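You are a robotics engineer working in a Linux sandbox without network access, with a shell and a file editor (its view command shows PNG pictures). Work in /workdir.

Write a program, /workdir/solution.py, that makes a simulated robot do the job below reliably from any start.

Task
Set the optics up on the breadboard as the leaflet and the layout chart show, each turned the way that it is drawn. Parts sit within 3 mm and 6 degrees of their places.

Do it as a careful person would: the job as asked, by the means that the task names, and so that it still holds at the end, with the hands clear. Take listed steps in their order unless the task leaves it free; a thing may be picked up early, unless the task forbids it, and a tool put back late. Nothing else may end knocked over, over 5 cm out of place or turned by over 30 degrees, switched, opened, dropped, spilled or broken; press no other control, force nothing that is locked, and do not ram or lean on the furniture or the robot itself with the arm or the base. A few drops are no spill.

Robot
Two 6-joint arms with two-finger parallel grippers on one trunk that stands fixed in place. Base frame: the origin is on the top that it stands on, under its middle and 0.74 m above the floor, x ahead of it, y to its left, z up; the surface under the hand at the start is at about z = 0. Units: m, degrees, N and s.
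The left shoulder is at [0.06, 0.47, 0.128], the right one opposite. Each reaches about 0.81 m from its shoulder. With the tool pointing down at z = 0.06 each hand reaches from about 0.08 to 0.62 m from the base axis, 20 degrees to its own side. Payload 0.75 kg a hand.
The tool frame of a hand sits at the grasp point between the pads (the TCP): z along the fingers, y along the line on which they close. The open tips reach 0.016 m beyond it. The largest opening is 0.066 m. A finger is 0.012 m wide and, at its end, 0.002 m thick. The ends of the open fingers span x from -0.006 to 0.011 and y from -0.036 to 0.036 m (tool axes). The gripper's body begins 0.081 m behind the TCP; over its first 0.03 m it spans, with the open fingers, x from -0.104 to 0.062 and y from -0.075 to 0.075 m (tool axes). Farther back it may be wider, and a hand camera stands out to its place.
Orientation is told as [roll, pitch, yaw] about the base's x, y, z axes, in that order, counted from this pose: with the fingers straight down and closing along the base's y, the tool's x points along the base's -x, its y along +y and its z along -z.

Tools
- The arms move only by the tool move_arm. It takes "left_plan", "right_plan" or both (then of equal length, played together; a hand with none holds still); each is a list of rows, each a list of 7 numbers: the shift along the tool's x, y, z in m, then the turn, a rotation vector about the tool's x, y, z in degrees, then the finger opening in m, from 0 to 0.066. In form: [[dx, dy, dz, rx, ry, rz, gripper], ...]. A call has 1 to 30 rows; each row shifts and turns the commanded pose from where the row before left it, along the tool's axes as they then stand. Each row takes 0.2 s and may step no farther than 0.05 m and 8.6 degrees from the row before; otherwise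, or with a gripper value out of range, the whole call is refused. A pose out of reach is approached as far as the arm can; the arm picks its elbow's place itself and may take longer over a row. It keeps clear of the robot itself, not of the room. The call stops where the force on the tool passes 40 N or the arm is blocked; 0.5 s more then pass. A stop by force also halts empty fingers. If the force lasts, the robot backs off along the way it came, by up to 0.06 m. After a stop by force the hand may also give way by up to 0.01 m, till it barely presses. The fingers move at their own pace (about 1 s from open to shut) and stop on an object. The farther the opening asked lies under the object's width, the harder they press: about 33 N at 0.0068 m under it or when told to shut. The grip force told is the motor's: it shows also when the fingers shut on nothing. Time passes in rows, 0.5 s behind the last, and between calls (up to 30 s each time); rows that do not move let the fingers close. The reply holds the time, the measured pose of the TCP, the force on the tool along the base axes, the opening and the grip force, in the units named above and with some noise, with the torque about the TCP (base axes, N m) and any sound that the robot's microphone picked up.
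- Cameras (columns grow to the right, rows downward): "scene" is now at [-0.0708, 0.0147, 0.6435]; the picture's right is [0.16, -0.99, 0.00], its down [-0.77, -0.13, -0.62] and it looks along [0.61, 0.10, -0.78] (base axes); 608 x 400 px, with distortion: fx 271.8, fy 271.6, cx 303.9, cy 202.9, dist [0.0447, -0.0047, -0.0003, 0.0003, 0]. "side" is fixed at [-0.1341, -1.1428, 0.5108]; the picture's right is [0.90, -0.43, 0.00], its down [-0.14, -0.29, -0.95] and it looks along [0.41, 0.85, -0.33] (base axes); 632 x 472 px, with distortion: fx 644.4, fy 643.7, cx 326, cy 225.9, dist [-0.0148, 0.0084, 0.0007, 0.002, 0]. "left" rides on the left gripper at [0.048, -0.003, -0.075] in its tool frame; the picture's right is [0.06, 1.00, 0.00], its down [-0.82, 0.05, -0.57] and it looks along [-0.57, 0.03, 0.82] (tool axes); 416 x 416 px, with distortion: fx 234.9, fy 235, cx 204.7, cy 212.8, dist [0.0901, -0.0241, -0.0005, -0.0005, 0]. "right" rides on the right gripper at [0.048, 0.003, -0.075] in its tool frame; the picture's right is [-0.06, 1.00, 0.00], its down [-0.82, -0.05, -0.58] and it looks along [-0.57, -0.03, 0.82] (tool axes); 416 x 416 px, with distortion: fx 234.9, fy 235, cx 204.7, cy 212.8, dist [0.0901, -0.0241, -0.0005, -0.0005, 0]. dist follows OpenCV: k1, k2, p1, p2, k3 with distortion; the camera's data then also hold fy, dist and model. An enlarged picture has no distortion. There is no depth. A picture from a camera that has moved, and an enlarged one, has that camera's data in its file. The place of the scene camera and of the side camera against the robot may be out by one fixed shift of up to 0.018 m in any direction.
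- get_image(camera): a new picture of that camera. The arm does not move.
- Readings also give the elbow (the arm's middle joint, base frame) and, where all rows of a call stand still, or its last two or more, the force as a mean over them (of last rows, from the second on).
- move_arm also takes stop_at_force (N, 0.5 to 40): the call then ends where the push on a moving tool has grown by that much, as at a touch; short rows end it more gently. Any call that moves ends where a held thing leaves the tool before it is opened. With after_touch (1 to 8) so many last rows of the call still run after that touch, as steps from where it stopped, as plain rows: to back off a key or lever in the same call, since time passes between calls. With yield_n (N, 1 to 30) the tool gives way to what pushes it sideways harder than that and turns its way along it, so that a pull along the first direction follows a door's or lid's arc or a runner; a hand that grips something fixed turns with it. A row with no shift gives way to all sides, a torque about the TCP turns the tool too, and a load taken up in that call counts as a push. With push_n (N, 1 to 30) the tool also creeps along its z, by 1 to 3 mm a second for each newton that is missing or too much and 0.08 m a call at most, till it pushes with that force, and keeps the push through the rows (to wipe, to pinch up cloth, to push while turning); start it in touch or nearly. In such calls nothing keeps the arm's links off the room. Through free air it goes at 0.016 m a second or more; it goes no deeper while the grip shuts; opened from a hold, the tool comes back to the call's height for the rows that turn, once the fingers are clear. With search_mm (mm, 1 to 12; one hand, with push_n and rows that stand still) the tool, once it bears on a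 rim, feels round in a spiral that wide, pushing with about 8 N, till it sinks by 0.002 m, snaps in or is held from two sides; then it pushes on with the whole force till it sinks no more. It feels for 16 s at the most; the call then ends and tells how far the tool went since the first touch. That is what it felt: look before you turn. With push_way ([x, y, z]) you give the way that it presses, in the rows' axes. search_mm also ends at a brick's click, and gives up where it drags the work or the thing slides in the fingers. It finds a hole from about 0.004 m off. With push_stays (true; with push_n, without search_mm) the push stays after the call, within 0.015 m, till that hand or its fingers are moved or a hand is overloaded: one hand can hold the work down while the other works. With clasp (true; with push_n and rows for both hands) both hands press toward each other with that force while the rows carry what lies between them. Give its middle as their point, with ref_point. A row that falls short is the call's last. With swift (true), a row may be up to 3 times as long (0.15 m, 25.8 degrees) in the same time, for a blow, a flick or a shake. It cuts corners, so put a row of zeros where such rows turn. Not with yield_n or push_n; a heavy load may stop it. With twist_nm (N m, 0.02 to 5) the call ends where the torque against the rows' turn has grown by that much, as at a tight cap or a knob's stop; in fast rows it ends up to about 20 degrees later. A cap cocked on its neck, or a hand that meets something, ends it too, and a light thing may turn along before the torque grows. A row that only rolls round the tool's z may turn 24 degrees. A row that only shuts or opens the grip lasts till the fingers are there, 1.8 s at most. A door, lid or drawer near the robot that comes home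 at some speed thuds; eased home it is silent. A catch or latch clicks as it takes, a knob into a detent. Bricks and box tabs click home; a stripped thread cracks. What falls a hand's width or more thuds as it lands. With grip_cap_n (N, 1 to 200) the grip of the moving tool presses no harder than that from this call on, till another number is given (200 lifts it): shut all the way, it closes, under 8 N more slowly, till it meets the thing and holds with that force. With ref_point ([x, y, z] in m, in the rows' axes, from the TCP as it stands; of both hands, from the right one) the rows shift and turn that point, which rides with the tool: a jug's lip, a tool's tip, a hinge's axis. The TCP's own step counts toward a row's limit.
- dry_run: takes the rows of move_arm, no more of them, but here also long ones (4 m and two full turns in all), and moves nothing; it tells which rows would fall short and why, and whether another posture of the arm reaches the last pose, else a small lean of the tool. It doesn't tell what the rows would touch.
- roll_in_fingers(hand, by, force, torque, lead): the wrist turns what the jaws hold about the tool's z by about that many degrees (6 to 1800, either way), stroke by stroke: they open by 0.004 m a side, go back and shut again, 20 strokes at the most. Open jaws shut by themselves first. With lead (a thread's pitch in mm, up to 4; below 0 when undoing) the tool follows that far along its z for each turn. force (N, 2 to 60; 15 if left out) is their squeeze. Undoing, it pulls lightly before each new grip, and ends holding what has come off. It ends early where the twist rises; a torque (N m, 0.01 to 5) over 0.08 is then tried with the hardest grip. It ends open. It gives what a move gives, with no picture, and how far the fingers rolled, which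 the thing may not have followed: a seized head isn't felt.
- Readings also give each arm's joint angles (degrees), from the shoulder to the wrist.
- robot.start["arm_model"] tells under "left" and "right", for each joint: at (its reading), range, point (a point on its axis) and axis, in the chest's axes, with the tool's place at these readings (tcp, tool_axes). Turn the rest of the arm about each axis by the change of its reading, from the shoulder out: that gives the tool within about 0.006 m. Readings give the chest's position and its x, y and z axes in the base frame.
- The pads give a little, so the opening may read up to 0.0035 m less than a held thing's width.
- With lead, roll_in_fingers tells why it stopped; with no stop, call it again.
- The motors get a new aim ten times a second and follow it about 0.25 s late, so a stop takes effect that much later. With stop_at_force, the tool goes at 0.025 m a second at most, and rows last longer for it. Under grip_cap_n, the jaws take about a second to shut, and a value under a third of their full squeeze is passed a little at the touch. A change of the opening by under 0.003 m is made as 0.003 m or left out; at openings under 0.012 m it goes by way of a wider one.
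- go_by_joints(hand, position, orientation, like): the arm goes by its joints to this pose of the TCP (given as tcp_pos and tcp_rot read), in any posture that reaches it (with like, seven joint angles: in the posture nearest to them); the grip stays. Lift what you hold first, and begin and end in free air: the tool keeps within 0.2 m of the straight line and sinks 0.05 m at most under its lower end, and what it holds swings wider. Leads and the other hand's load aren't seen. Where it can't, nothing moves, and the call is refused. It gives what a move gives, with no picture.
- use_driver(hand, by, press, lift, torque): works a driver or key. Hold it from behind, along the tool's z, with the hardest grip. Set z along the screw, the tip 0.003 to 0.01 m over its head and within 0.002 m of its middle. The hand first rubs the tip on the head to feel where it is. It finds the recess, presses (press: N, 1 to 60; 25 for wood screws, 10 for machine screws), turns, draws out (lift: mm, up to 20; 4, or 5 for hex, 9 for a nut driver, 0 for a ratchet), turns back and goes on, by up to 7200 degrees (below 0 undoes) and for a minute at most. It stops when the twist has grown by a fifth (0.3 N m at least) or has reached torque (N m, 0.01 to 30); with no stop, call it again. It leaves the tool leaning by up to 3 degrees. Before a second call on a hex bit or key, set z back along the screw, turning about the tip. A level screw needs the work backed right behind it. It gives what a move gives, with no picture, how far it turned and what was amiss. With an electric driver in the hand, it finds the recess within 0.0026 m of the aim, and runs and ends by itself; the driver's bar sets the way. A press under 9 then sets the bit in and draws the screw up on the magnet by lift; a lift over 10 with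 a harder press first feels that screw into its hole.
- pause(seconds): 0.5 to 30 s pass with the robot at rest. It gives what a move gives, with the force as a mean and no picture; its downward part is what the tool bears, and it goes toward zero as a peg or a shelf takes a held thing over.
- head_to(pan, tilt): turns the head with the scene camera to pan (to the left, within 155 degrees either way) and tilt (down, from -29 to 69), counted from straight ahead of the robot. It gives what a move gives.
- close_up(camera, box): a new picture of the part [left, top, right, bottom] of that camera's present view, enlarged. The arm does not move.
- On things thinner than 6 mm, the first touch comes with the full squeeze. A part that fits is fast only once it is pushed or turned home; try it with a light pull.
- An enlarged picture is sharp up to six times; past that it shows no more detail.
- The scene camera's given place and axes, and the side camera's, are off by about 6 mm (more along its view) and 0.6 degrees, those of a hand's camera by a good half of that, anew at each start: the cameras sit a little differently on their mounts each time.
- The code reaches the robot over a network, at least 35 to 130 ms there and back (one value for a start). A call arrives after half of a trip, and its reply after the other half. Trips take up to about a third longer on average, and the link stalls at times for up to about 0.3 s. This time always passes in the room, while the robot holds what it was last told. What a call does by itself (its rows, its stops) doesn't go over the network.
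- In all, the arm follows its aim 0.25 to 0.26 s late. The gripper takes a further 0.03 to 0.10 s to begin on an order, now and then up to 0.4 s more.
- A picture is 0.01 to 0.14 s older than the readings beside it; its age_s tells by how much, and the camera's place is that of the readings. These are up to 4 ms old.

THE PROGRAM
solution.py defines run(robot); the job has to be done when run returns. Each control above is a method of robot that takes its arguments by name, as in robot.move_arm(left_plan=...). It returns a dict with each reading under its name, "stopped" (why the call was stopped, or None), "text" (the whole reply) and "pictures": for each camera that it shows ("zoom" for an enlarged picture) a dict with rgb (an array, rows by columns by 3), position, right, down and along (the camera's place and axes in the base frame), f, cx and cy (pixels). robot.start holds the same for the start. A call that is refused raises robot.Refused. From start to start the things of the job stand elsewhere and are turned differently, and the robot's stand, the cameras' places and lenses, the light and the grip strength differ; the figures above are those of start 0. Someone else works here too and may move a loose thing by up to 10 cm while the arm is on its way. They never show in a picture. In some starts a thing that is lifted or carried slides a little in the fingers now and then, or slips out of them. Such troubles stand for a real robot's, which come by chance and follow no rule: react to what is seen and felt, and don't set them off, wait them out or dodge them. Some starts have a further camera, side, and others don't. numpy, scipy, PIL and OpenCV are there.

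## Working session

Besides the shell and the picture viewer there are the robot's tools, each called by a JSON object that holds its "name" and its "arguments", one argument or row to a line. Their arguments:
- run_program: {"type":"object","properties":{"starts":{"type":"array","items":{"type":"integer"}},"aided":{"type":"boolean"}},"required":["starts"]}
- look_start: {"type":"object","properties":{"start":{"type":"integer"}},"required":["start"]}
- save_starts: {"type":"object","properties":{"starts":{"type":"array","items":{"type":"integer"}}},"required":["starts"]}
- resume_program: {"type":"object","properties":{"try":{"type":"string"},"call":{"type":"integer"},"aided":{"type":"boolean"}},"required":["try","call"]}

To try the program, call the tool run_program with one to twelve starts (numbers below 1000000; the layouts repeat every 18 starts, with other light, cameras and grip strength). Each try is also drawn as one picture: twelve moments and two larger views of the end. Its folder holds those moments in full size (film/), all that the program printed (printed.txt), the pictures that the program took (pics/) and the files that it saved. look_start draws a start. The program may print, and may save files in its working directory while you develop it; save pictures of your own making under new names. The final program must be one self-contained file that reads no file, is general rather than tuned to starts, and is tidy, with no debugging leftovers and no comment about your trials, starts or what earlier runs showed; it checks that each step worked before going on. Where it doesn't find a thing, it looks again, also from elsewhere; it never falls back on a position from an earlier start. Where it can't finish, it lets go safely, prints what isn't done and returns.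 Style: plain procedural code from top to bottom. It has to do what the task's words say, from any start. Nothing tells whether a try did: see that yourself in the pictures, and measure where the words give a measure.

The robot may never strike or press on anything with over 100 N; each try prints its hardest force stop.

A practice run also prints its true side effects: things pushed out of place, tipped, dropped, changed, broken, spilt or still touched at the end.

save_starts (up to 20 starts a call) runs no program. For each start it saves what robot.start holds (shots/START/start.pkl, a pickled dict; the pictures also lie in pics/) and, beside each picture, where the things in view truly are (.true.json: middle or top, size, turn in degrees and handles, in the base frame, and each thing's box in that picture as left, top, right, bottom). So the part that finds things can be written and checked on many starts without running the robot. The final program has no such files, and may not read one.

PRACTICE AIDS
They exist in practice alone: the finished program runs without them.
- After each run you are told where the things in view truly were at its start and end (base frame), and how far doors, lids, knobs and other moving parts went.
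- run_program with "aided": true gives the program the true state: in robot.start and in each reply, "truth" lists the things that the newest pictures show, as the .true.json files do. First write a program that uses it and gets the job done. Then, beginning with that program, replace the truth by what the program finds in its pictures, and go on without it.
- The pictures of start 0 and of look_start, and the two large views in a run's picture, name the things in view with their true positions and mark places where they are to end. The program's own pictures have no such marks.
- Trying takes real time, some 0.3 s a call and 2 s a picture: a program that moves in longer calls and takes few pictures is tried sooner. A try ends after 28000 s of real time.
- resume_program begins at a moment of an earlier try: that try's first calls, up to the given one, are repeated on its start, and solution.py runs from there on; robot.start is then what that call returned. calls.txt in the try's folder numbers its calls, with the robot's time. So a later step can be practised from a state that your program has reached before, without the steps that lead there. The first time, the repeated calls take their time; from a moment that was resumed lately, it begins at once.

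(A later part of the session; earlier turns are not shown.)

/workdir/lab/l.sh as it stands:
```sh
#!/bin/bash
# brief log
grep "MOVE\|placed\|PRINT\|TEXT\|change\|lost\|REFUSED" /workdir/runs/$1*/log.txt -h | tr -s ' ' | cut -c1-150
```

{"name": "run_program", "arguments": {
  "starts": [7,9]
}}

```text
start 7: the program ran to its end; ended at 1369 s after 927 calls; force stops 0; side effects: none; picture: runs/017_start7/film.png
truly, at the start (base frame, m): fibre collimator middle [0.185, -0.417, 0.039], turned -104.0 degrees; half-wave plate middle [0.207, 0.295, 0.041], turned 30.0 degrees; brass iris middle [0.538, -0.037, 0.045], turned 43.0 degrees; silver mirror middle [0.204, 0.437, 0.012], turned 7.0 degrees; silver mirror middle [0.247, -0.499, 0.019], turned -16.0 degrees; silver mirror middle [0.348, 0.062, 0.029], turned -15.0 degrees; quarter-wave plate middle [0.202, -0.142, 0.041], turned 119.0 degrees; focusing lens middle [0.383, 0.151, 0.053], turned -52.0 degrees; red photodiode middle [0.511, 0.08, 0.047], turned 86.0 degrees; beam dump middle [0.289, -0.381, 0.039], turned -97.0 degrees; optical isolator middle [0.102, -0.178, 0.013], turned 128.0 degrees; splitter cube middle [0.259, 0.534, 0.015], turned 38.0 degrees; vapour cell middle [0.128, -0.278, 0.014], turned -31.0 degrees; magnetic shield middle [0.484, 0.484, 0.017], turned 43.0 degrees; filter block middle [0.42, -0.37, 0.018], turned -41.0 degrees; leaflet middle [0.659, 0.283, 0.133], turned -90.0 degrees
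truly, at the end (base frame, m): fibre collimator middle [0.46, 0.219, 0.06], turned 0.0 degrees; half-wave plate middle [0.46, 0.08, 0.061], turned 180.0 degrees; brass iris middle [0.46, 0.01, 0.065], turned -1.0 degrees; silver mirror middle [0.3, -0.126, 0.062], turned 135.0 degrees; silver mirror middle [0.247, -0.499, 0.019], turned -16.0 degrees; silver mirror middle [0.348, 0.062, 0.029], turned -15.0 degrees; quarter-wave plate middle [0.202, -0.142, 0.041], turned 119.0 degrees; focusing lens middle [0.36, -0.05, 0.061], turned 90.0 degrees; red photodiode middle [0.411, -0.05, 0.067], turned -90.0 degrees; beam dump middle [0.289, -0.381, 0.039], turned -97.0 degrees; optical isolator middle [0.46, 0.15, 0.083], turned -90.0 degrees; splitter cube middle [0.259, 0.534, 0.015], turned 38.0 degrees; vapour cell middle [0.128, -0.278, 0.014], turned -31.0 degrees; magnetic shield middle [0.484, 0.484, 0.017], turned 43.0 degrees; filter block middle [0.42, -0.37, 0.018], turned -41.0 degrees
Trying anew: the left arm was stopped: stopped in row 1 (left hand): the arm was blocked; the commanded pose is now the measured one.
Trying anew: the mirror is not where it was.
Trying anew: the left arm was stopped: stopped in row 6 (left hand): the held thing left the tool; the commanded pose is now the measured one.
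Trying anew: the mirror has slipped out of the fingers.
Trying anew: there is no way to move the mirror.
Trying anew: there is no way to move the mirror.
Trying anew: there is no way to move the mirror.
Trying anew: there is no way to move the mirror.
Trying anew: there is no way to move the mirror.
open ['mirror', 'quarter-wave plate', 'filter', 'mirror', 'vapour cell', 'beam dump', 'splitter cube', 'shield'] 816

start 9: the program ran to its end; ended at 1616 s after 1317 calls; force stops 0; side effects: wj quarter is still touched; picture: runs/017_start9/film.png
truly, at the start (base frame, m): fibre collimator middle [0.232, -0.017, 0.052], turned 53.0 degrees; half-wave plate middle [0.231, 0.24, 0.041], turned -95.0 degrees; brass iris middle [0.451, -0.285, 0.045], turned 42.0 degrees; silver mirror middle [0.357, 0.156, 0.026], turned -177.0 degrees; silver mirror middle [0.272, -0.279, 0.019], turned 86.0 degrees; silver mirror middle [0.233, 0.404, 0.019], turned -94.0 degrees; quarter-wave plate middle [0.191, -0.458, 0.041], turned -57.0 degrees; focusing lens middle [0.411, 0.436, 0.041], turned 131.0 degrees; red photodiode middle [0.52, 0.126, 0.047], turned -21.0 degrees; beam dump middle [0.395, -0.382, 0.047], turned 96.0 degrees; optical isolator middle [0.157, -0.287, 0.013], turned 42.0 degrees; splitter cube middle [0.169, 0.384, 0.015], turned 104.0 degrees; vapour cell middle [0.308, -0.521, 0.014], turned 85.0 degrees; magnetic shield middle [0.481, 0.36, 0.017], turned 7.0 degrees; filter block middle [0.524, -0.335, 0.018], turned -167.0 degrees; layout chart middle [0.669, -0.275, 0.133], turned -90.0 degrees
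truly, at the end (base frame, m): fibre collimator middle [0.46, 0.119, 0.06], turned 0.0 degrees; half-wave plate middle [0.46, -0.02, 0.061], turned -180.0 degrees; brass iris middle [0.46, -0.09, 0.065], turned 180.0 degrees; silver mirror middle [0.357, 0.156, 0.026], turned -177.0 degrees; silver mirror middle [0.299, -0.226, 0.062], turned 136.0 degrees; silver mirror middle [0.466, -0.225, 0.062], turned -135.0 degrees; quarter-wave plate middle [0.303, 0.029, 0.182], turned 177.0 degrees; focusing lens middle [0.36, -0.15, 0.061], turned 90.0 degrees; red photodiode middle [0.411, -0.15, 0.067], turned -90.0 degrees; beam dump middle [0.395, -0.382, 0.047], turned 96.0 degrees; optical isolator middle [0.46, 0.05, 0.083], turned -90.0 degrees; splitter cube middle [0.145, 0.389, 0.015], turned 135.0 degrees; vapour cell middle [0.308, -0.521, 0.014], turned 85.0 degrees; magnetic shield middle [0.481, 0.36, 0.017], turned 7.0 degrees; filter block middle [0.524, -0.335, 0.018], turned -167.0 degrees; leaflet middle [0.659, 0.186, 0.133], turned -91.0 degrees
Trying anew: the left arm was stopped: stopped in row 2 (left hand): the held thing left the tool; the commanded pose is now the measured one.
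Trying anew: the mirror has slipped out of the fingers.
Trying anew: the quarter-wave plate does not go in.
Trying anew: the quarter-wave plate does not go in.
Trying anew: the quarter-wave plate does not go in.
Trying anew: the quarter-wave plate does not go in.
Trying anew: the quarter-wave plate does not go in.
Trying anew: the quarter-wave plate does not go in.
Trying anew: the quarter-wave plate does not go in.
Trying anew: the quarter-wave plate does not go in.
Trying anew: the quarter-wave plate does not go in.
Trying anew: the quarter-wave plate does not go in.
Trying anew: the quarter-wave plate does not go in.
Trying anew: the quarter-wave plate does not go in.
open ['quarter-wave plate', 'filter', 'mirror', 'vapour cell', 'beam dump', 'splitter cube', 'shield'] 744
```

```bash
cd /workdir; lab/l.sh 017_start7; echo; lab/l.sh 017_start9 | head -50
```

```text
[321 435s] lost []
[326 439s] MOVE iris right cost 2.7/1 w37 tilt 26>26 from [178.4 -87.1 0.9] up1.00 to [100. -40. 20.] up1.00
[359 455s] placed [ 0.5 0.4 0.3 -0.1 0. 0.1]
[364 459s] MOVE half-wave plate left cost 2.1/1 w37 tilt 15>15 from [-153.2 245.7 0.5] up1.00 to [100. 30. 20.] up1.00
[398 477s] placed [ 0.3 0.3 0.1 0. -0.1 -0. ]
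[403 480s] MOVE isolator right cost 4.0/2 w26 tilt 0>0 from [-257.2 -228. 0.5] up1.00 to [-220. -110. 0.] up1.00
[426 493s] placed [-0.5 -0.4 0.4 0. -0. 0. ]
[431 497s] MOVE isolator left cost 2.0/1 w26 tilt 0>0 from [-220.5 -110.4 0.4] up1.00 to [100. 100. 69.6] up1.00
[467 515s] placed [-0.2 0.5 1. 0. 0.1 -0. ]
[472 518s] MOVE fibre collimator right cost 4.1/2 w34 tilt 15>15 from [-174.5 -467.3 -0.7] up1.00 to [-112. -100. 20.] up1.00
[501 530s] placed [-0.4 -0. -0.2 -0. 0.1 0. ]
[506 533s] MOVE fibre collimator left cost 2.0/1 w34 tilt 0>0 from [-111.6 -100.2 19.8] up1.00 to [100. 170. 20.] up1.00
[533 545s] placed [0.1 0.8 0.3 0. 0.1 0.1]
[538 548s] MOVE lens left cost 2.4/1 w37 tilt 30>30 from [ 23.5 101.2 13.9] up1.00 to [ 0. -100. 20.] up1.00
[578 566s] placed [-0.5 0.8 0.8 0.1 -0.1 0. ]
[583 570s] MOVE photodiode left cost 4.1/2 w30 tilt 15>15 from [151.6 29.5 0.1] up1.00 to [-112. -100. 20.] up1.00
[658 598s] placed [ 0.7 -0.5 0.2 -0. -0.1 0. ]
[663 602s] MOVE photodiode right cost 2.0/1 w30 tilt 0>0 from [-111.3 -100.5 20.2] up1.00 to [ 52. -100. 20.] up1.00
[696 616s] placed [ 0.9 0.2 -0.6 0.1 0. -0. ]
[701 621s] MOVE mirror left cost 4.9/2 w38 tilt 30>45 from [-152.1 346.5 4.2] up0.34 to [-112. -100. 20.] up1.00
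[706 626s] TEXT move_arm None left hand out of reach, approached as far as the arm can: row 4 (row 4: the arm would meet the robot's body; short by 0.
[707 626s] TEXT move_arm None left hand out of reach, approached as far as the arm can: row 1 (row 1: the arm would meet the robot's body; short by 0.
[712 627s] TEXT move_arm None left hand out of reach, approached as far as the arm can: row 1 (row 1: the arm would meet the robot's body; short by 0.
[713 627s] TEXT move_arm None left hand out of reach, approached as far as the arm can: row 1 (row 1: the arm would meet the robot's body; short by 0.
[714 627s] TEXT move_arm None left hand out of reach, approached as far as the arm can: row 5 (row 5: the arm would meet the robot's body; short by 0.
[715 627s] TEXT move_arm None left hand out of reach, approached as far as the arm can: row 1 (row 1: the arm would meet the robot's body; short by 0.
[716 628s] TEXT move_arm None left hand out of reach, approached as far as the arm can: row 1 (row 1: the arm would meet the robot's body; short by 0.
[717 628s] TEXT move_arm None left hand out of reach, approached as far as the arm can: row 1 (row 1: the arm would meet the robot's body; short by 0.
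[719 628s] TEXT move_arm None left hand out of reach, approached as far as the arm can: row 1 (row 1: the arm would meet the robot's body; short by 0.
[721 629s] TEXT move_arm None left hand out of reach, approached as far as the arm can: row 1 (row 1: the arm would meet the robot's body; short by 0.
[723 629s] TEXT move_arm None left hand out of reach, approached as far as the arm can: row 8 (row 8: joint 6 at its end (1 is at the shoulder); short
[724 630s] TEXT move_arm stopped in row 1 (left hand): the arm was blocked; the commanded pose is now the measured one stops so far: 1 stopped in row 
[724 630s] PRINT Trying anew: the left arm was stopped: stopped in row 1 (left hand): the arm was blocked; the commanded pose is now the measured one.
[725 630s] TEXT pause None stops so far: 1
[748 642s] placed [-27.2 2. 14.4 27.5 100.3 -25. ]
[753 648s] MOVE mirror right cost 7.2/2 w38 tilt 17>22 from [ 111.9 -194.6 34.4] up-0.22 to [ 170.8 -463.9 14.1] up-0.14
[756 652s] PRINT Trying anew: the mirror is not where it was.
[792 704s] MOVE mirror left cost 5.0/2 w38 tilt 30>45 from [-152.2 346.1 4.3] up0.33 to [-112. -100. 20.] up1.00
[798 708s] TEXT move_arm None left hand out of reach, approached as far as the arm can: row 1 (row 1: the arm would meet the robot's body; short by 0.
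[799 708s] TEXT move_arm None left hand out of reach, approached as far as the arm can: row 1 (row 1: the arm would meet the robot's body; short by 0.
[800 709s] TEXT move_arm None left hand out of reach, approached as far as the arm can: row 1 (row 1: the arm would meet the robot's body; short by 0.
[801 709s] TEXT move_arm None left hand out of reach, approached as far as the arm can: row 1 (row 1: the arm would meet the robot's body; short by 0.
[803 709s] TEXT move_arm None left hand out of reach, approached as far as the arm can: row 1 (row 1: the arm would meet the robot's body; short by 0.
[804 709s] TEXT move_arm None left hand out of reach, approached as far as the arm can: row 1 (row 1: the arm would meet the robot's body; short by 0.
[805 710s] TEXT move_arm None left hand out of reach, approached as far as the arm can: row 1 (row 1: the arm would meet the robot's body; short by 0.
[806 712s] TEXT move_arm None stops so far: 1
[807 712s] TEXT move_arm stopped in row 6 (left hand): the held thing left the tool; the commanded pose is now the measured one stops so far: 1 stoppe
[807 712s] PRINT Trying anew: the left arm was stopped: stopped in row 6 (left hand): the held thing left the tool; the commanded pose is now the meas
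[808 712s] TEXT pause None stops so far: 1
[808 712s] PRINT Trying anew: the mirror has slipped out of the fingers.
[844 767s] MOVE mirror left cost 4.9/2 w38 tilt 29>45 from [-130. 356. 4.3] up0.35 to [ -55. -170. 20.] up1.00
[876 785s] placed [-0.1 0.2 0.7 -0. -0. -0.2]
[881 789s] MOVE mirror right cost 2.1/1 w38 tilt 0>0 from [ -55.2 -170. 20.7] up1.00 to [ -55. -170. 20.] up1.00
[910 802s] placed [ 0.1 0.1 0.4 -0.1 0.1 -0.2]
[915 805s] PRINT Trying anew: there is no way to move the mirror.
[918 808s] PRINT Trying anew: there is no way to move the mirror.
[921 810s] PRINT Trying anew: there is no way to move the mirror.
[924 813s] PRINT Trying anew: there is no way to move the mirror.
[927 816s] PRINT Trying anew: there is no way to move the mirror.
[927 816s] PRINT open ['mirror', 'quarter-wave plate', 'filter', 'mirror', 'vapour cell', 'beam dump', 'splitter cube', 'shield'] 816

[146 154s] lost []
[151 156s] MOVE iris right cost 2.0/1 w37 tilt 0>0 from [ 92.4 -234.9 1.4] up1.00 to [100. -40. 20.] up1.00
[181 171s] placed [-1.1 0.8 0.3 0.1 -0. 0.2]
[186 174s] MOVE half-wave plate left cost 2.4/1 w37 tilt 30>30 from [-128.7 290.1 0. ] up1.00 to [100. 30. 20.] up1.00
[214 189s] placed [ 0.1 0.3 -0.4 -0. 0.1 0. ]
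[219 192s] MOVE isolator right cost 4.2/2 w26 tilt 0>0 from [-202.3 -236.9 0.4] up1.00 to [-220. -50. 0.] up1.00
[241 202s] placed [ 1.1 0. -0.1 0. -0. 0.1]
[246 204s] MOVE isolator left cost 2.1/1 w26 tilt 15>15 from [-219.4 -50.9 -0.1] up1.00 to [100. 100. 69.6] up1.00
[278 217s] placed [ 0.5 0.9 1.1 0. 0. -0.1]
[283 220s] MOVE fibre collimator left cost 2.0/1 w34 tilt 0>0 from [-129. 32.8 11.9] up1.00 to [100. 170. 20.] up1.00
[318 234s] placed [ 0.5 1.1 -0. 0.1 0. -0.1]
[323 237s] MOVE lens left cost 3.5/1 w37 tilt 45>45 from [ 51.4 486.4 -1. ] up1.00 to [ 0. -100. 20.] up1.00
[351 250s] placed [-0.2 -0.8 0.6 0. 0. 0. ]
[356 254s] MOVE photodiode left cost 4.2/2 w30 tilt 15>15 from [160.5 175.5 -0.9] up1.00 to [-55. 75. 20.] up1.00
[392 271s] placed [-0.7 -1.5 -0.6 0. 0.2 0.2]
[397 274s] MOVE photodiode right cost 2.0/1 w30 tilt 0>0 from [-55.7 73.5 19.4] up1.00 to [ 52. -100. 20.] up1.00
[427 286s] placed [ 0.3 -0.4 0.2 0. -0.1 0. ]
[432 290s] MOVE mirror left cost 7.6/2 w40 tilt 37>44 from [-86. 460.1 15.9] up0.01 to [-262.7 -15.6 5.9] up0.31
[438 293s] TEXT move_arm None left hand out of reach, approached as far as the arm can: row 3 (row 3: the arm would meet the robot's body; short by 0.
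[439 293s] TEXT move_arm None left hand out of reach, approached as far as the arm can: row 1 (row 1: the arm would meet the robot's body; short by 0.
[440 294s] TEXT move_arm None left hand out of reach, approached as far as the arm can: row 1 (row 1: the arm would meet the robot's body; short by 0.
[441 294s] TEXT move_arm None left hand out of reach, approached as far as the arm can: row 1 (row 1: the arm would meet the robot's body; short by 0.
[443 294s] TEXT move_arm None left hand out of reach, approached as far as the arm can: row 1 (row 1: the arm would meet the robot's body; short by 0.
[444 294s] TEXT move_arm None left hand out of reach, approached as far as the arm can: row 1 (row 1: the arm would meet the robot's body; short by 0.
[445 295s] TEXT move_arm None left hand out of reach, approached as far as the arm can: row 1 (row 1: the arm would meet the robot's body; short by 0.
[448 297s] TEXT move_arm None left hand out of reach, approached as far as the arm can: row 6 (row 6: joint 5 at its end (1 is at the shoulder); short
[451 300s] TEXT move_arm stopped in row 2 (left hand): the held thing left the tool; the commanded pose is now the measured one left hand out of reach
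[451 300s] PRINT Trying anew: the left arm was stopped: stopped in row 2 (left hand): the held thing left the tool; the commanded pose is now the meas
[452 300s] PRINT Trying anew: the mirror has slipped out of the fingers.
[485 350s] change splitter cube 0.332
[488 353s] MOVE mirror left cost 6.4/2 w38 tilt 39>60 from [-287.8 302.7 14. ] up-0.15 to [-55. 75. 20.] up1.00
[523 370s] placed [-1.2 -0.8 0.4 -0.1 0.1 -0.1]
[528 374s] MOVE mirror right cost 2.1/1 w38 tilt 0>0 from [-55.8 73.8 20.4] up1.00 to [ 100. -170. 20.] up1.00
[576 399s] placed [ 0.4 -0.5 -0.2 0. 0.1 0.1]
[581 402s] MOVE mirror right cost 5.7/1 w28 tilt 31>60 from [-129.4 -233.7 17.6] up0.00 to [ -55. -170. 20.] up1.00
[610 416s] placed [-0.4 -0.4 0.6 0. 0.1 1. ]
[615 419s] MOVE quarter-wave plate right cost 2.1/1 w37 tilt 15>15 from [-168.9 -407. -1.1] up1.00 to [-55. 75. 20.] up1.00
[621 421s] TEXT move_arm None right hand out of reach, approached as far as the arm can: row 4 (row 4: the arm would meet the robot's body; short by 0
[622 421s] TEXT move_arm None right hand out of reach, approached as far as the arm can: row 1 (row 1: the arm would meet the robot's body; short by 0
[623 421s] TEXT move_arm None right hand out of reach, approached as far as the arm can: row 1 (row 1: the arm would meet the robot's body; short by 0
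[625 421s] TEXT move_arm None right hand out of reach, approached as far as the arm can: row 1 (row 1: the arm would meet the robot's body; short by 0
[627 422s] TEXT move_arm None right hand out of reach, approached as far as the arm can: row 1 (row 1: the arm would meet the robot's body; short by 0
[690 454s] PRINT Trying anew: the quarter-wave plate does not go in.
[745 481s] PRINT Trying anew: the quarter-wave plate does not go in.
[802 506s] PRINT Trying anew: the quarter-wave plate does not go in.
[864 535s] PRINT Trying anew: the quarter-wave plate does not go in.
[923 561s] PRINT Trying anew: the quarter-wave plate does not go in.
[983 587s] PRINT Trying anew: the quarter-wave plate does not go in.
[1039 614s] PRINT Trying anew: the quarter-wave plate does not go in.
[1093 638s] PRINT Trying anew: the quarter-wave plate does not go in.
```

```bash
cd /workdir; wc -l src/*.py; cat solution.py; cat lab/harness.py
```

```text
   104 src/a_geo.py
   145 src/b_shapes.py
   177 src/c_models.py
   295 src/d_arm.py
   216 src/e_vision.py
   190 src/f_calibrate.py
   322 src/g_find.py
   110 src/h_survey.py
   239 src/i_plan.py
   241 src/j_act.py
  2039 total
import sys; sys.path.insert(0,'/workdir/lab')
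from harness import *
from j_act import *
def run(robot):
    tee();rig=new_rig(Proxy(robot))
    try:
        get_bearings(rig)
        log('lost',lost_kinds(rig))
        work(rig)
    except SystemError: print('WATCHDOG')
    print('open',[g['kind'] for g in open_goals(rig)],round(time.time()-S['t0']))
"""dev only: logging proxy, traces, snapshots"""
import sys,time,pickle,os,builtins,traceback,json; sys.path.insert(0,'/workdir/src')
import numpy as np, cv2
np.set_printoptions(linewidth=200,suppress=True,precision=1)
S=dict(calls=0,t=0,n=0,t0=time.time(),log=None,rig=None)
def log(*a):
    if S['log'] is None: S['log']=open('log.txt','w')
    print(f"[{S['calls']} {time.time()-S['t0']:.0f}s]",*a,file=S['log'],flush=True)
def mm(g): return np.r_[g[:3]*1e3,np.degrees(g[3:])]
class Proxy:
    def __init__(s,r): s.r=r;s.start=r.start;s.Refused=r.Refused
    def __getattr__(s,name):
        f=getattr(s.r,name)
        def call(**k):
            S['calls']+=1
            try: out=f(**k)
            except s.r.Refused as e:
                S['calls']-=1;log('REFUSED',name,e);raise
            S['last']=out
            odd=[l for l in out['text'].split('\n') if not l.startswith(('time_s','left_','right_','chest','head pan')) and l.strip() and 'joints allow' not in l]
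            if name not in('get_image','close_up') and (out['stopped'] or odd):
                key=' '.join(odd)[:300]
                if out['stopped'] or key!=S.get('odd'): log('TEXT',name,out['stopped'],key)
                S['odd']=key
            return out
        return call
def slim(x):
    if isinstance(x,dict): return {k:slim(v) for k,v in x.items() if k not in('model','slopes','robot')}
    if isinstance(x,list): return [slim(v) for v in x]
    return x
def fat(x):
    import c_models
    if isinstance(x,dict):
        for v in list(x.values()): fat(v)
        if 'kind' in x: x['model']=c_models.model_of(x['kind'])
    if isinstance(x,list):
        for v in x: fat(v)
    return x
def SNAP(rig):
    pickle.dump(slim(rig),open(f"snap{S['calls']}.pkl",'wb'));log('SNAP')
def TRACE(what,*a):
    import e_vision as V
    if what in('look','grip','bench','exam'):
        view,thing,others=a[:3];S['n']+=1
        img=view['rgb'].copy();k=V.visible_edges(thing,view,list(others))
        for u,v in np.round(V.project(view,V.carry(thing['T'],thing['model']['edges']['at'][k]))).astype(int): img[v:v+1,u:u+1]=(0,255,0)
        os.makedirs('dbg',exist_ok=True);name=f"dbg/{S['calls']:04d}_{what}"
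        cv2.imwrite(name+'.jpg',img[...,::-1],[cv2.IMWRITE_JPEG_QUALITY,92]);pickle.dump(slim(dict(view={k:v for k,v in view.items() if k!='rgb'},thing={k:v for k,v in thing.items() if k!='views'},others=[dict(kind=o['kind'],T=o['T']) for o in others])),open(name+'.pkl','wb'))
        log(what,thing['kind'],f"share {thing['share']:.2f} score {thing.get('score',0):.0f}",*[mm(x) for x in a[3:]])
    elif what in('move','carry'):
        m=a[0];p=m['part'];t=lambda T:round(np.degrees(np.arccos(np.clip(-(T@m['grasp'])[2,2],-1,1))))
        log(what.upper(),p['kind'],m['arm']['hand'],f"cost {m['cost']:.1f}/{m['moves']} w{m['width']*1e3:.0f} tilt {t(p['T'])}>{t(m['T'])} from",p['T'][:3,3]*1e3,f"up{p['T'][2,2]:.2f} to",m['T'][:3,3]*1e3,f"up{m['T'][2,2]:.2f}")
    else: log(what,*[mm(x) if isinstance(x,np.ndarray) and x.shape==(6,) else x for x in a])
builtins.TRACE,builtins.SNAP=TRACE,SNAP
def tee():
    p=builtins.print
    def pr(*a,**k):
        if 'file' not in k: log('PRINT',*a)
        p(*a,**k)
    builtins.print=pr

def restore(robot,path):
    rig=fat(pickle.load(open(path,'rb')));rig['robot']=Proxy(robot);S['calls']=int(path.split('snap')[-1][:-4]);return rig

def RAW(arm,before,aims,pace):
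    with open('raw.pkl','ab') as f: pickle.dump((S['calls'],arm['hand'],before,np.array(aims),arm['q'],pace,arm['held']['kind'] if arm['held'] else None),f)
    if time.time()-S['t0']>S.get('limit',1300): raise SystemError('watchdog')
builtins.RAW=RAW
```

```bash
cd /workdir; cat src/a_geo.py src/b_shapes.py src/c_models.py
```

```text
"""Sets the optics up on the breadboard, step by step as the leaflet shows.

The program carries shape models of the bench and of the parts. It fits them to the camera pictures, plans
collision-free pick-and-place moves among them, and checks every move by sight.

Lengths are in metres, except in the model tables, which are in millimetres. Poses are 4 x 4 matrices in the
frame of the breadboard: the origin is on the table under its middle, x points away from the robot, y to the left.
"""
from functools import lru_cache

import cv2
import numpy as np
from scipy import ndimage
from scipy.optimize import least_squares
from scipy.sparse.csgraph import dijkstra
from scipy.spatial import ConvexHull
from scipy.spatial.transform import Rotation

MM = 0.001


# ---------------------------------------------------------------------------------------------------- poses

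def pose(rotation, place=(0, 0, 0)):
    """A pose, or a stack of poses, from rotation matrices and places."""
    T = np.zeros(np.broadcast_shapes(np.shape(rotation)[:-2], np.shape(place)[:-1]) + (4, 4))
    T[..., :3, :3], T[..., :3, 3], T[..., 3, 3] = rotation, place, 1
    return T


def shift(x=0.0, y=0.0, z=0.0):
    return pose(np.eye(3), np.stack(np.broadcast_arrays(x, y, z), -1))


def spin(axis, radians):
    """Rotation matrices about the axis 'x', 'y' or 'z'."""
    k = 'xyz'.index(axis)
    i, j = (k + 1) % 3, (k + 2) % 3
    R = np.zeros(np.shape(radians) + (3, 3))
    R[..., k, k] = 1
    R[..., i, i] = R[..., j, j] = np.cos(radians)
    R[..., j, i], R[..., i, j] = np.sin(radians), -np.sin(radians)
    return R


def turn(axis, degrees):
    return pose(spin(axis, np.radians(degrees)))


def inverse(T):
    R = np.swapaxes(T[..., :3, :3], -1, -2)
    return pose(R, -(R @ T[..., :3, 3:])[..., 0])


def carry(T, points):
    """The points (a table, or a single one) as the pose or poses carry them."""
    place = T[..., :3, 3] if np.ndim(points) == 1 else T[..., None, :3, 3]
    return points @ np.swapaxes(T[..., :3, :3], -1, -2) + place


def nudge(step):
    """The pose that belongs to a shift and a rotation vector."""
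    return pose(Rotation.from_rotvec(step[..., 3:]).as_matrix(), step[..., :3])


def gap(A, B):
    """The shift and the rotation vector that lead from A to B, in the axes of A."""
    D = inverse(A) @ B
    return np.concatenate([D[..., :3, 3], Rotation.from_matrix(D[..., :3, :3]).as_rotvec()], -1)


def length(vectors):
    return np.linalg.norm(vectors, axis=-1)


def unit(vectors):
    return vectors / (length(vectors)[..., None] + 1e-12)


def lattice(*axes):
    """All combinations of the given values, one in each row."""
    return np.stack(np.meshgrid(*axes, indexing='ij'), -1).reshape(-1, len(axes))


def spread(reach, step):
    """Values from -reach to reach, zero among them."""
    count = round(reach / step)
    return np.arange(-count, count + 1) * step


def directions(count):
    """Unit vectors spread evenly over the sphere."""
    k = np.arange(count) + 0.5
    z, around = 1 - 2 * k / count, k * np.pi * (3 - 5 ** 0.5)
    return np.c_[np.sqrt(1 - z * z) * np.cos(around), np.sqrt(1 - z * z) * np.sin(around), z]


def heading(way):
    """Poses whose z axis points along the given directions."""
    return pose(spin('z', np.arctan2(way[..., 1], way[..., 0])) @ spin('y', np.arccos(unit(way)[..., 2])))


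def stack(poses):
    return poses.reshape(-1, 4, 4)
from a_geo import *


# --------------------------------------------------------------------------------------------------- shapes
# A model is made of pieces: convex solids, and flat marks that are painted on them.

FAR = 0.06


def solid(corners, paint):
    return dict(points=np.array(corners, float) * MM, paint=paint, facing=None)


def box(centre, size, paint, chamfer=0.0):
    signs = lattice((-1, 1), (-1, 1), (-1, 1))
    corners = np.concatenate([signs * (np.array(size) / 2 - chamfer * (1 - row)) for row in np.eye(3)])
    return solid(np.unique(corners, axis=0) + centre, paint)


def circle(axis, centre, diameter, sides):
    angles = (np.arange(sides) + 0.5) * 2 * np.pi / sides
    radius = diameter / 2 * (1 + (np.pi / sides) ** 2 / 3)
    rim = np.c_[np.zeros(sides), radius * np.cos(angles), radius * np.sin(angles)]
    return np.roll(rim, 'xyz'.index(axis), axis=1) + centre


def rod(axis, centre, diameter, span, paint, sides=20):
    along = np.eye(3)['xyz'.index(axis)] * span / 2
    rim = circle(axis, centre, diameter, sides)
    return solid(np.r_[rim - along, rim + along], paint)


def mark(outline, facing, paint):
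    return dict(points=np.array(outline, float) * MM, paint=paint, facing=np.array(facing, float))


def spot(axis, side, centre, diameter, paint, sides=16):
    return mark(circle(axis, centre, diameter, sides), side * np.eye(3)['xyz'.index(axis)], paint)


def patch(x, y, z, dx, dy, paint):
    corners = [[x + a * dx / 2, y + b * dy / 2, z] for a, b in ((-1, -1), (1, -1), (1, 1), (-1, 1))]
    return mark(corners, (0, 0, 1), paint)


def edges_of(pieces, spacing):
    """Points along all edges, each with the edge's direction and the normals of the faces beside it."""
    lines = []
    for piece in pieces:
        points, facing = piece['points'], piece['facing']
        if facing is not None:
            lines += [np.r_[a, b, facing, facing] for a, b in zip(points, np.roll(points, -1, 0))]
            continue
        hull = ConvexHull(points)
        normal = hull.equations[:, :3]
        for i, (corners, beside) in enumerate(zip(hull.simplices, hull.neighbors)):
            for c, j in enumerate(beside):
                if j > i and normal[i] @ normal[j] < 0.9999:
                    lines.append(np.r_[points[np.delete(corners, c)].ravel(), normal[i], normal[j]])
    start, end, left, right = np.split(np.array(lines), 4, axis=1)
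    count = np.maximum(1, np.round(length(end - start) / spacing)).astype(int)
    k = np.repeat(np.arange(len(count)), count)
    along = np.concatenate([(np.arange(n) + 0.5) / n for n in count])
    bend = (left * right).sum(1)[k]
    painted = bend > 0.99999
    return dict(at=start[k] + along[:, None] * (end - start)[k], way=unit(end - start)[k], left=left[k],
                right=right[k], sharp=painted | (bend < 0.75), lift=left[k] * painted[:, None] * 0.0015,
                weight=(length(end - start) / count / MM)[k])


def skin_of(pieces, spacing):
    """Points scattered over all faces, each with its normal, its paint and the area that it stands for."""
    random = np.random.default_rng(0)
    at, normal, paint = np.zeros((0, 3)), np.zeros((0, 3)), np.zeros(0, str)
    for piece in pieces:
        points = piece['points']
        if piece['facing'] is None:
            hull = ConvexHull(points)
            triangles, facing = points[hull.simplices], hull.equations[:, :3]
        else:
            triangles = np.stack([points, np.roll(points, 1, 0), 0 * points + points.mean(0)], 1)
            facing = np.tile(piece['facing'], (len(points), 1))
        area = np.cumsum(length(np.cross(triangles[:, 1] - triangles[:, 0], triangles[:, 2] - triangles[:, 0]))) / 2
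        k = np.searchsorted(area, np.arange(spacing ** 2 / 2, area[-1], spacing ** 2))
        new = np.einsum('ij,ijk->ik', random.dirichlet(np.ones(3), len(k)), triangles[k])
        keep = np.ones(len(at), bool)
        if piece['facing'] is not None:
            outline = ConvexHull(np.r_[points - 0.002 * piece['facing'], points + 0.002 * piece['facing']])
            keep = (at @ outline.equations[:, :3].T + outline.equations[:, 3]).max(1) > 0
        at, normal = np.r_[at[keep], new], np.r_[normal[keep], facing[k]]
        paint = np.r_[paint[keep], [piece['paint']] * len(k)]
    return dict(at=at, normal=normal, paint=paint, weight=(spacing / MM) ** 2)


def distance_grid(solids, faces, step):
    """Signed distances to the solids on a grid that reaches FAR beyond them."""
    corners = np.concatenate(solids)
    origin = corners.min(0) - FAR
    grid = np.full(np.ceil((corners.max(0) + FAR - origin) / step).astype(int) + 1, FAR, 'f4')
    for points, planes in zip(solids, faces):
        first = ((points.min(0) - origin) / step).astype(int) - 4
        last = ((points.max(0) - origin) / step).astype(int) + 6
        x, y, z = np.ix_(*[origin[i] + step * np.arange(first[i], last[i]) for i in range(3)])
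        block = grid[tuple(map(slice, first, last))]
        away = np.full(block.shape, -FAR)
        for a, b, c, d in planes:
            np.maximum(away, a * x + b * y + (c * z + d), out=away)
        np.minimum(block, away, out=block)
    rough = ndimage.distance_transform_edt(grid > step / 2) * step
    return dict(grid=np.where(rough > 2.5 * step, rough, grid).clip(None, FAR).astype('f4'), origin=origin, step=step)


def build(pieces, spacing=0.002):
    """Everything that seeing and planning need to know about a shape."""
    solids = [piece['points'] for piece in pieces if piece['facing'] is None]
    faces = [np.unique(ConvexHull(points).equations.round(6) + 0.0, axis=0) for points in solids]
    corners = np.concatenate(solids)
    centre = (corners.min(0) + corners.max(0)) / 2
    middles = np.array([points.mean(0) for points in solids])
    return dict(pieces=pieces, faces=faces, middles=middles, corners=corners, centre=centre,
                radii=np.array([length(points - middle).max() for points, middle in zip(solids, middles)]),
                radius=length(corners - centre).max(), edges=edges_of(pieces, spacing),
                skin=skin_of(pieces, 1.5 * spacing), **distance_grid(solids, faces, spacing))


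def distance(model, points):
    """How far points in the model's frame lie outside it, up to FAR."""
    cells = (points - model['origin']) / model['step']
    within = ((cells > 0) & (cells < np.array(model['grid'].shape) - 1)).all(-1)
    away = np.full(within.shape, FAR)
    away[within] = ndimage.map_coordinates(model['grid'], cells[within].T, order=1, prefilter=False)
    return away


def shadowed(model, points, eye):
    """Which points the model's solids hide from the eye, all in the model's frame."""
    hidden = np.zeros(len(points), bool)
    rays, toward = eye - points, eye - model['middles']
    near = length(toward) ** 2 - (unit(rays) @ toward.T) ** 2 < model['radii'] ** 2
    for i in np.flatnonzero(near.any(0)):
        k, planes = np.flatnonzero(near[:, i] & ~hidden), model['faces'][i]
        slope = rays[k] @ planes[:, :3].T + 1e-12
        t = -(points[k] @ planes[:, :3].T + planes[:, 3] + 1e-4) / slope
        hidden[k] = np.where(slope < 0, t, 0).max(1).clip(0) < np.where(slope > 0, t, 1).min(1).clip(None, 1)
    return hidden
from b_shapes import *


# -------------------------------------------------------------------------------------- the job and its things

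# The leaflet's steps. For each part: its place on the layout chart (mm) and the way that it faces (degrees).
STEPS = [
    [('iris', 100, -40, 90), ('half-wave plate', 100, 30, 90), ('isolator', 100, 100, -90),
     ('fibre collimator', 100, 170, -90)],
    [('lens', 0, -100, 0), ('photodiode', 52, -100, 180), ('mirror', 100, -170, 135), ('mirror', -55, -170, 45)],
    [('quarter-wave plate', -55, 75, 90), ('filter', -55, 125, 90), ('mirror', -55, 175, -90)],
    [('vapour cell', -55, -8, 90), ('beam dump', -112, -100, 0), ('splitter cube', -55, -100, 0)],
    [('shield', -55, -8, 90)],
]
RINGS = {'iris': 'brass', 'half-wave plate': 'blue', 'quarter-wave plate': 'orange', 'lens': 'white'}
POSTED = [*RINGS, 'fibre collimator', 'photodiode', 'mirror', 'beam dump']
TWO_FACED = [*RINGS, 'filter', 'vapour cell', 'splitter cube', 'shield']
TRAY_FLOOR = {'isolator': 69.6, 'filter': 64.8, 'splitter cube': 67.7, 'vapour cell': 68.8, 'shield': 67.8}

BOARD, RACK, HOLDER, COLLAR = 12.7, 7.9, 29.1, 21.8
# Post holders: place, height of the plate under them, and the way that the thumbscrew points.
HOLDERS = ([(x, y, BOARD, 1, 0) for x, y in
            ((100, 170), (100, 30), (100, -40), (100, -170), (-55, -170), (-55, 75), (-55, 175))]
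           + [(x, -100, BOARD, 0, -1) for x in (52, 0, -112)]
           + [(44 * i, y - 35 * (-1) ** i, RACK, 0, (-1) ** i) for y in (-305, 305) for i in range(-2, 3)])
# Trays: place, height of the rim, size.
TRAYS = [(100, 100, 74.6, 31.4, 46.9, 10), (-55, 125, 69.8, 42, 22, 10), (-55, -100, 72.7, 36, 36.2, 10),
         (-55, -8, 72.8, 33.6, 76.1, 5.2)]
LABELS = [(71.2, 170.4, 35.4), (71.2, 100.2, 52.7), (71.2, 30.2, 52.7), (71.2, -39.8, 29.8), (64.3, -178, 41.2),
          (48.1, -61.9, 35.4), (0.3, -64, 29.8), (-26.6, -135.8, 29.8), (-83.7, 175.3, 41.2), (-83.7, 74.2, 52.7),
          (-90.7, -174.1, 41.2), (-102.7, 124.4, 41.2), (-102.7, -4.8, 81.8), (-119.7, -64, 29.8)]
BEAM_LINES = [(100.2, 0, 3, 340), (-54.8, 2.5, 3, 345), (22.5, -170, 155, 3), (-31, -100, 162, 3)]


def bench_pieces():
    """The breadboard and the two racks, with their holders, trays and markings."""
    pieces = [box((0, 0, BOARD / 2), (280, 420, BOARD), 'steel', 0.8), box((-55, -8, 66.1), (42.6, 85, 3), 'black')]
    pieces += [box((0, y, RACK / 2), (240, 120, RACK), 'dark', 0.8) for y in (-305, 305)]
    for x, y, z, a, b in HOLDERS:
        pieces += [rod('z', (x, y, z + 2), 30, 4, 'steel'), rod('z', (x, y, z + HOLDER / 2), 24.3, HOLDER, 'black'),
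                   spot('z', 1, (x, y, z + HOLDER - 0.3), 13.3, 'hollow'),
                   rod('x' if a else 'y', (x + a * 18.9, y + b * 18.9, z + 17.8), 10.6, 5.3, 'black', 8)]
    for x, y, z, dx, dy, dz in TRAYS:
        pieces += [rod('z', (x, y, BOARD + 1.7), 30.4, 3.4, 'steel'),
                   rod('z', (x, y, (BOARD + z - 6) / 2), 24.3, z - 6 - BOARD, 'steel'),
                   box((x, y, z - dz / 2), (dx, dy, dz), 'black'), patch(x, y, z, dx - 3.4, dy - 3.4, 'hollow')]
    pieces += [patch(x, y, BOARD, 12, width, 'white') for x, y, width in LABELS]
    pieces += [patch(x, y, BOARD, dx, dy, 'red') for x, y, dx, dy in BEAM_LINES]
    for x, y in lattice(np.arange(-112.5, 113, 25), np.arange(-187.5, 188, 25)):
        uncovered = all(abs(x - a) > 10 or abs(y - b) > width / 2 + 4 for a, b, width in LABELS)
        if uncovered and all(np.hypot(x - holder[0], y - holder[1]) > 18 for holder in HOLDERS):
            pieces.append(spot('z', 1, (x, y, BOARD), 5.15, 'black', 8))
    return pieces


def both_ends(x, z, diameter, paint):
    return [spot('x', side, (side * x, 0, z), diameter, paint) for side in (1, -1)]


def head_pieces(kind):
    """What sits on top of a part's post."""
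    if kind in RINGS:
        lever = [rod('z', (0, 0, 83.6), 3.7, 11.2, 'steel', 8)] if kind == 'iris' else []
        return [rod('x', (0, 0, 62), 37.1, 11.9, RINGS[kind], 28), box((0, 0, 43.8), (11, 13.5, 4), RINGS[kind]),
                *both_ends(5.95, 62, 24, 'glass'), *lever]
    if kind == 'fibre collimator':
        return [box((0, 0, 62), (12, 34, 32.2), 'green', 2.7), rod('x', (8.85, 0, 62), 17.7, 17.7, 'steel'),
                spot('x', 1, (17.7, 0, 62), 9.7, 'glass'), rod('x', (-7.8, 0, 62), 9, 15.6, 'black', 8)]
    if kind == 'photodiode':
        return [box((-2, 0, 62), (20, 30, 40), 'red', 2), rod('x', (6.5, 0, 62), 20.7, 13, 'steel'),
                spot('x', 1, (13, 0, 62), 11.5, 'black'), rod('z', (-2, 0, 86.3), 7.8, 12.6, 'steel', 12)]
    if kind == 'beam dump':
        fins = [rod('x', (x, 0, 62), 30.8, 1.9, 'black') for x in range(-11, 10, 5)]
        return [*fins, rod('x', (-2.9, 0, 62), 21.6, 25.8, 'black'), rod('x', (13.45, 0, 62), 21.6, 6.9, 'bright'),
                spot('x', 1, (16.9, 0, 62), 11.5, 'black'), box((0, 0, 46), (13.8, 12.1, 8), 'black')]
    screws = [piece for s in (12, -12) for piece in
              (rod('x', (-21.9, s, 62 + s), 11.4, 6.8, 'black', 8), rod('x', (-16, s, 62 + s), 4, 5, 'brass', 6))]
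    return [box((-10.5, 0, 62), (8, 38, 40), 'steel', 1.8), box((-1.5, 0, 62), (7.4, 36, 34.2), 'steel', 1.8),
            box((-4.2, 0, 43.1), (19.6, 16, 3), 'steel'), rod('x', (1.6, 0, 62), 29.7, 3.2, 'black'),
            spot('x', 1, (3.2, 0, 62), 25, 'glass', 20), *screws]


def part_pieces(kind):
    """A part in its own frame: the origin under its foot, z up, x the way that it faces."""
    if kind in POSTED:
        return [rod('z', (0, 0, 21.5), 12.4, 43, 'steel'), rod('z', (0, 0, 25), 20.8, 4.4, 'steel'), *head_pieces(kind)]
    if kind == 'isolator':
        arrow = [(-16.9, -2.8), (1.8, -2.8), (1.8, -8.9), (17, 0), (1.8, 8.9), (1.8, 2.8), (-16.9, 2.8)]
        return [box((0, 0, 13), (40, 26, 26), 'yellow', 1.5), rod('x', (0, 0, 13), 12.1, 46, 'steel', 12),
                mark([(x, y, 26) for x, y in arrow], (0, 0, 1), 'black')]
    if kind == 'splitter cube':
        diagonal = [(14, -11.5, 30), (-11.5, 14, 30), (-14, 11.5, 30), (11.5, -14, 30)]
        return [box((0, 0, 15), (30, 30, 30), 'purple', 1.5), mark(diagonal, (0, 0, 1), 'white'),
                *both_ends(15, 15, 16.8, 'black'), *[spot('y', s, (0, 15 * s, 15), 16.8, 'black') for s in (1, -1)]]
    if kind == 'vapour cell':
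        caps = [box((x, 0, 13.5), (8, 27, 27), 'white') for x in (31, -31)]
        return [rod('x', (0, 0, 13.5), 24.8, 56, 'glass'), *caps, *both_ends(35, 13.5, 17.6, 'black')]
    if kind == 'filter':
        return [box((0, 0, 18), (16, 36, 36), 'brown', 1.5), *both_ends(8, 18, 23.1, 'glass')]
    return [box((0, 0, 16.4), (82.6, 40.4, 32.8), 'grey'), *both_ends(41.3, 14.1, 8.2, 'black'),
            mark(patch(0, 0, 0, 79, 37, 'black')['points'] / MM, (0, 0, -1), 'black')]


def finger_pieces():
    """One finger in the tool's frame, with its tip at y = 0."""
    sections = [(16.5, -1.8, 8.2, 0, 1.4), (-30, -19.3, 17.4, 4.9, 22.4), (-50, -29, 29, 6, 27), (-62, -29, 29, 6, 27)]
    corners = [(x, y, z) for z, x0, x1, y0, y1 in sections for x in (x0, x1) for y in (y0, y1)]
    return [solid(corners, 'black'), box((0, 16.5, -71.5), (40, 23, 19), 'black')]


@lru_cache(None)
def model_of(kind):
    if kind == 'bench':
        return build(bench_pieces(), 0.0025)
    if kind == 'easel':
        corners = [(x, y, z) for x, z in ((0, 0), (160, 265), (193, 0)) for y in (-210, 210)]
        return build([solid(corners, 'white')], 0.006)
    if kind == 'arm base':
        return build([rod('z', (0, 0, 6), 216, 12, 'black'), rod('z', (0, 0, 90), 128, 180, 'black'),
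                      box((-120, 0, 35), (130, 130, 70), 'black')], 0.006)
    if kind == 'mast':
        return build([rod('z', (0, 0, 35), 100, 70, 'black'), rod('z', (-20, 0, 300), 90, 600, 'black')], 0.006)
    if kind == 'left finger':
        return build(finger_pieces())
    if kind == 'right finger':
        return build([dict(piece, points=piece['points'] * (1, -1, 1)) for piece in finger_pieces()])
    return build(part_pieces(kind))


def body(kind, T, **more):
    """A thing at a pose."""
    return dict(kind=kind, model=model_of(kind), T=T, **more)


def middle_of(thing):
    return carry(thing['T'], thing['model']['centre'])


def plate_height(points):
    """The height of the table, the racks or the board under the points."""
    x, y = np.abs(points[..., 0]) / MM, np.abs(points[..., 1]) / MM
    return (BOARD * ((x < 140) & (y < 210)) + RACK * ((x < 120) & (np.abs(y - 305) < 60))) * MM


def seat_pose(kind, x, y, facing):
    """The pose of a part that is seated in the holder or tray at this place."""
    z = TRAY_FLOOR.get(kind, (BOARD if abs(y) < 210 else RACK) + HOLDER - COLLAR)
    return shift(x * MM, y * MM, z * MM) @ turn('z', facing)


def twins(kind, T):
    """The poses in which the part looks just as it does in this one."""
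    return T @ turn('z', np.array([0, 180] if kind in TWO_FACED else [0]))


@lru_cache(None)
def resting_ways(kind):
    """The directions in a part's frame that can point up when it rests on a flat top, upright first."""
    model = model_of(kind)
    solids = [piece['points'] for piece in model['pieces'] if piece['facing'] is None]
    weight_centre = np.average(model['middles'], axis=0, weights=[ConvexHull(points).volume for points in solids])
    flats, others = -ConvexHull(model['corners']).equations[:, :3], directions(2000)
    flat_height, other_height = [((weight_centre - model['corners']) @ ups.T).max(0) for ups in (flats, others)]
    ways = [np.array([0, 0, 1.0])]
    for i in np.argsort(flat_height):
        steady = flat_height[i] <= other_height[others @ flats[i] > 0.98].min()
        if steady and max(flats[i] @ way for way in ways) < 0.97:
            ways.append(flats[i])
    return np.array(ways)


def rested(kind, ways, facings):
    """Poses of a part with these ways up and these turns, its middle over the origin and its lowest point on z = 0."""
    model = model_of(kind)
    T = stack(turn('z', facings)[None] @ inverse(heading(ways))[:, None]) @ shift(*-model['centre'])
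    T[:, 2, 3] -= carry(T, model['corners'])[..., 2].min(1)
    return T
```

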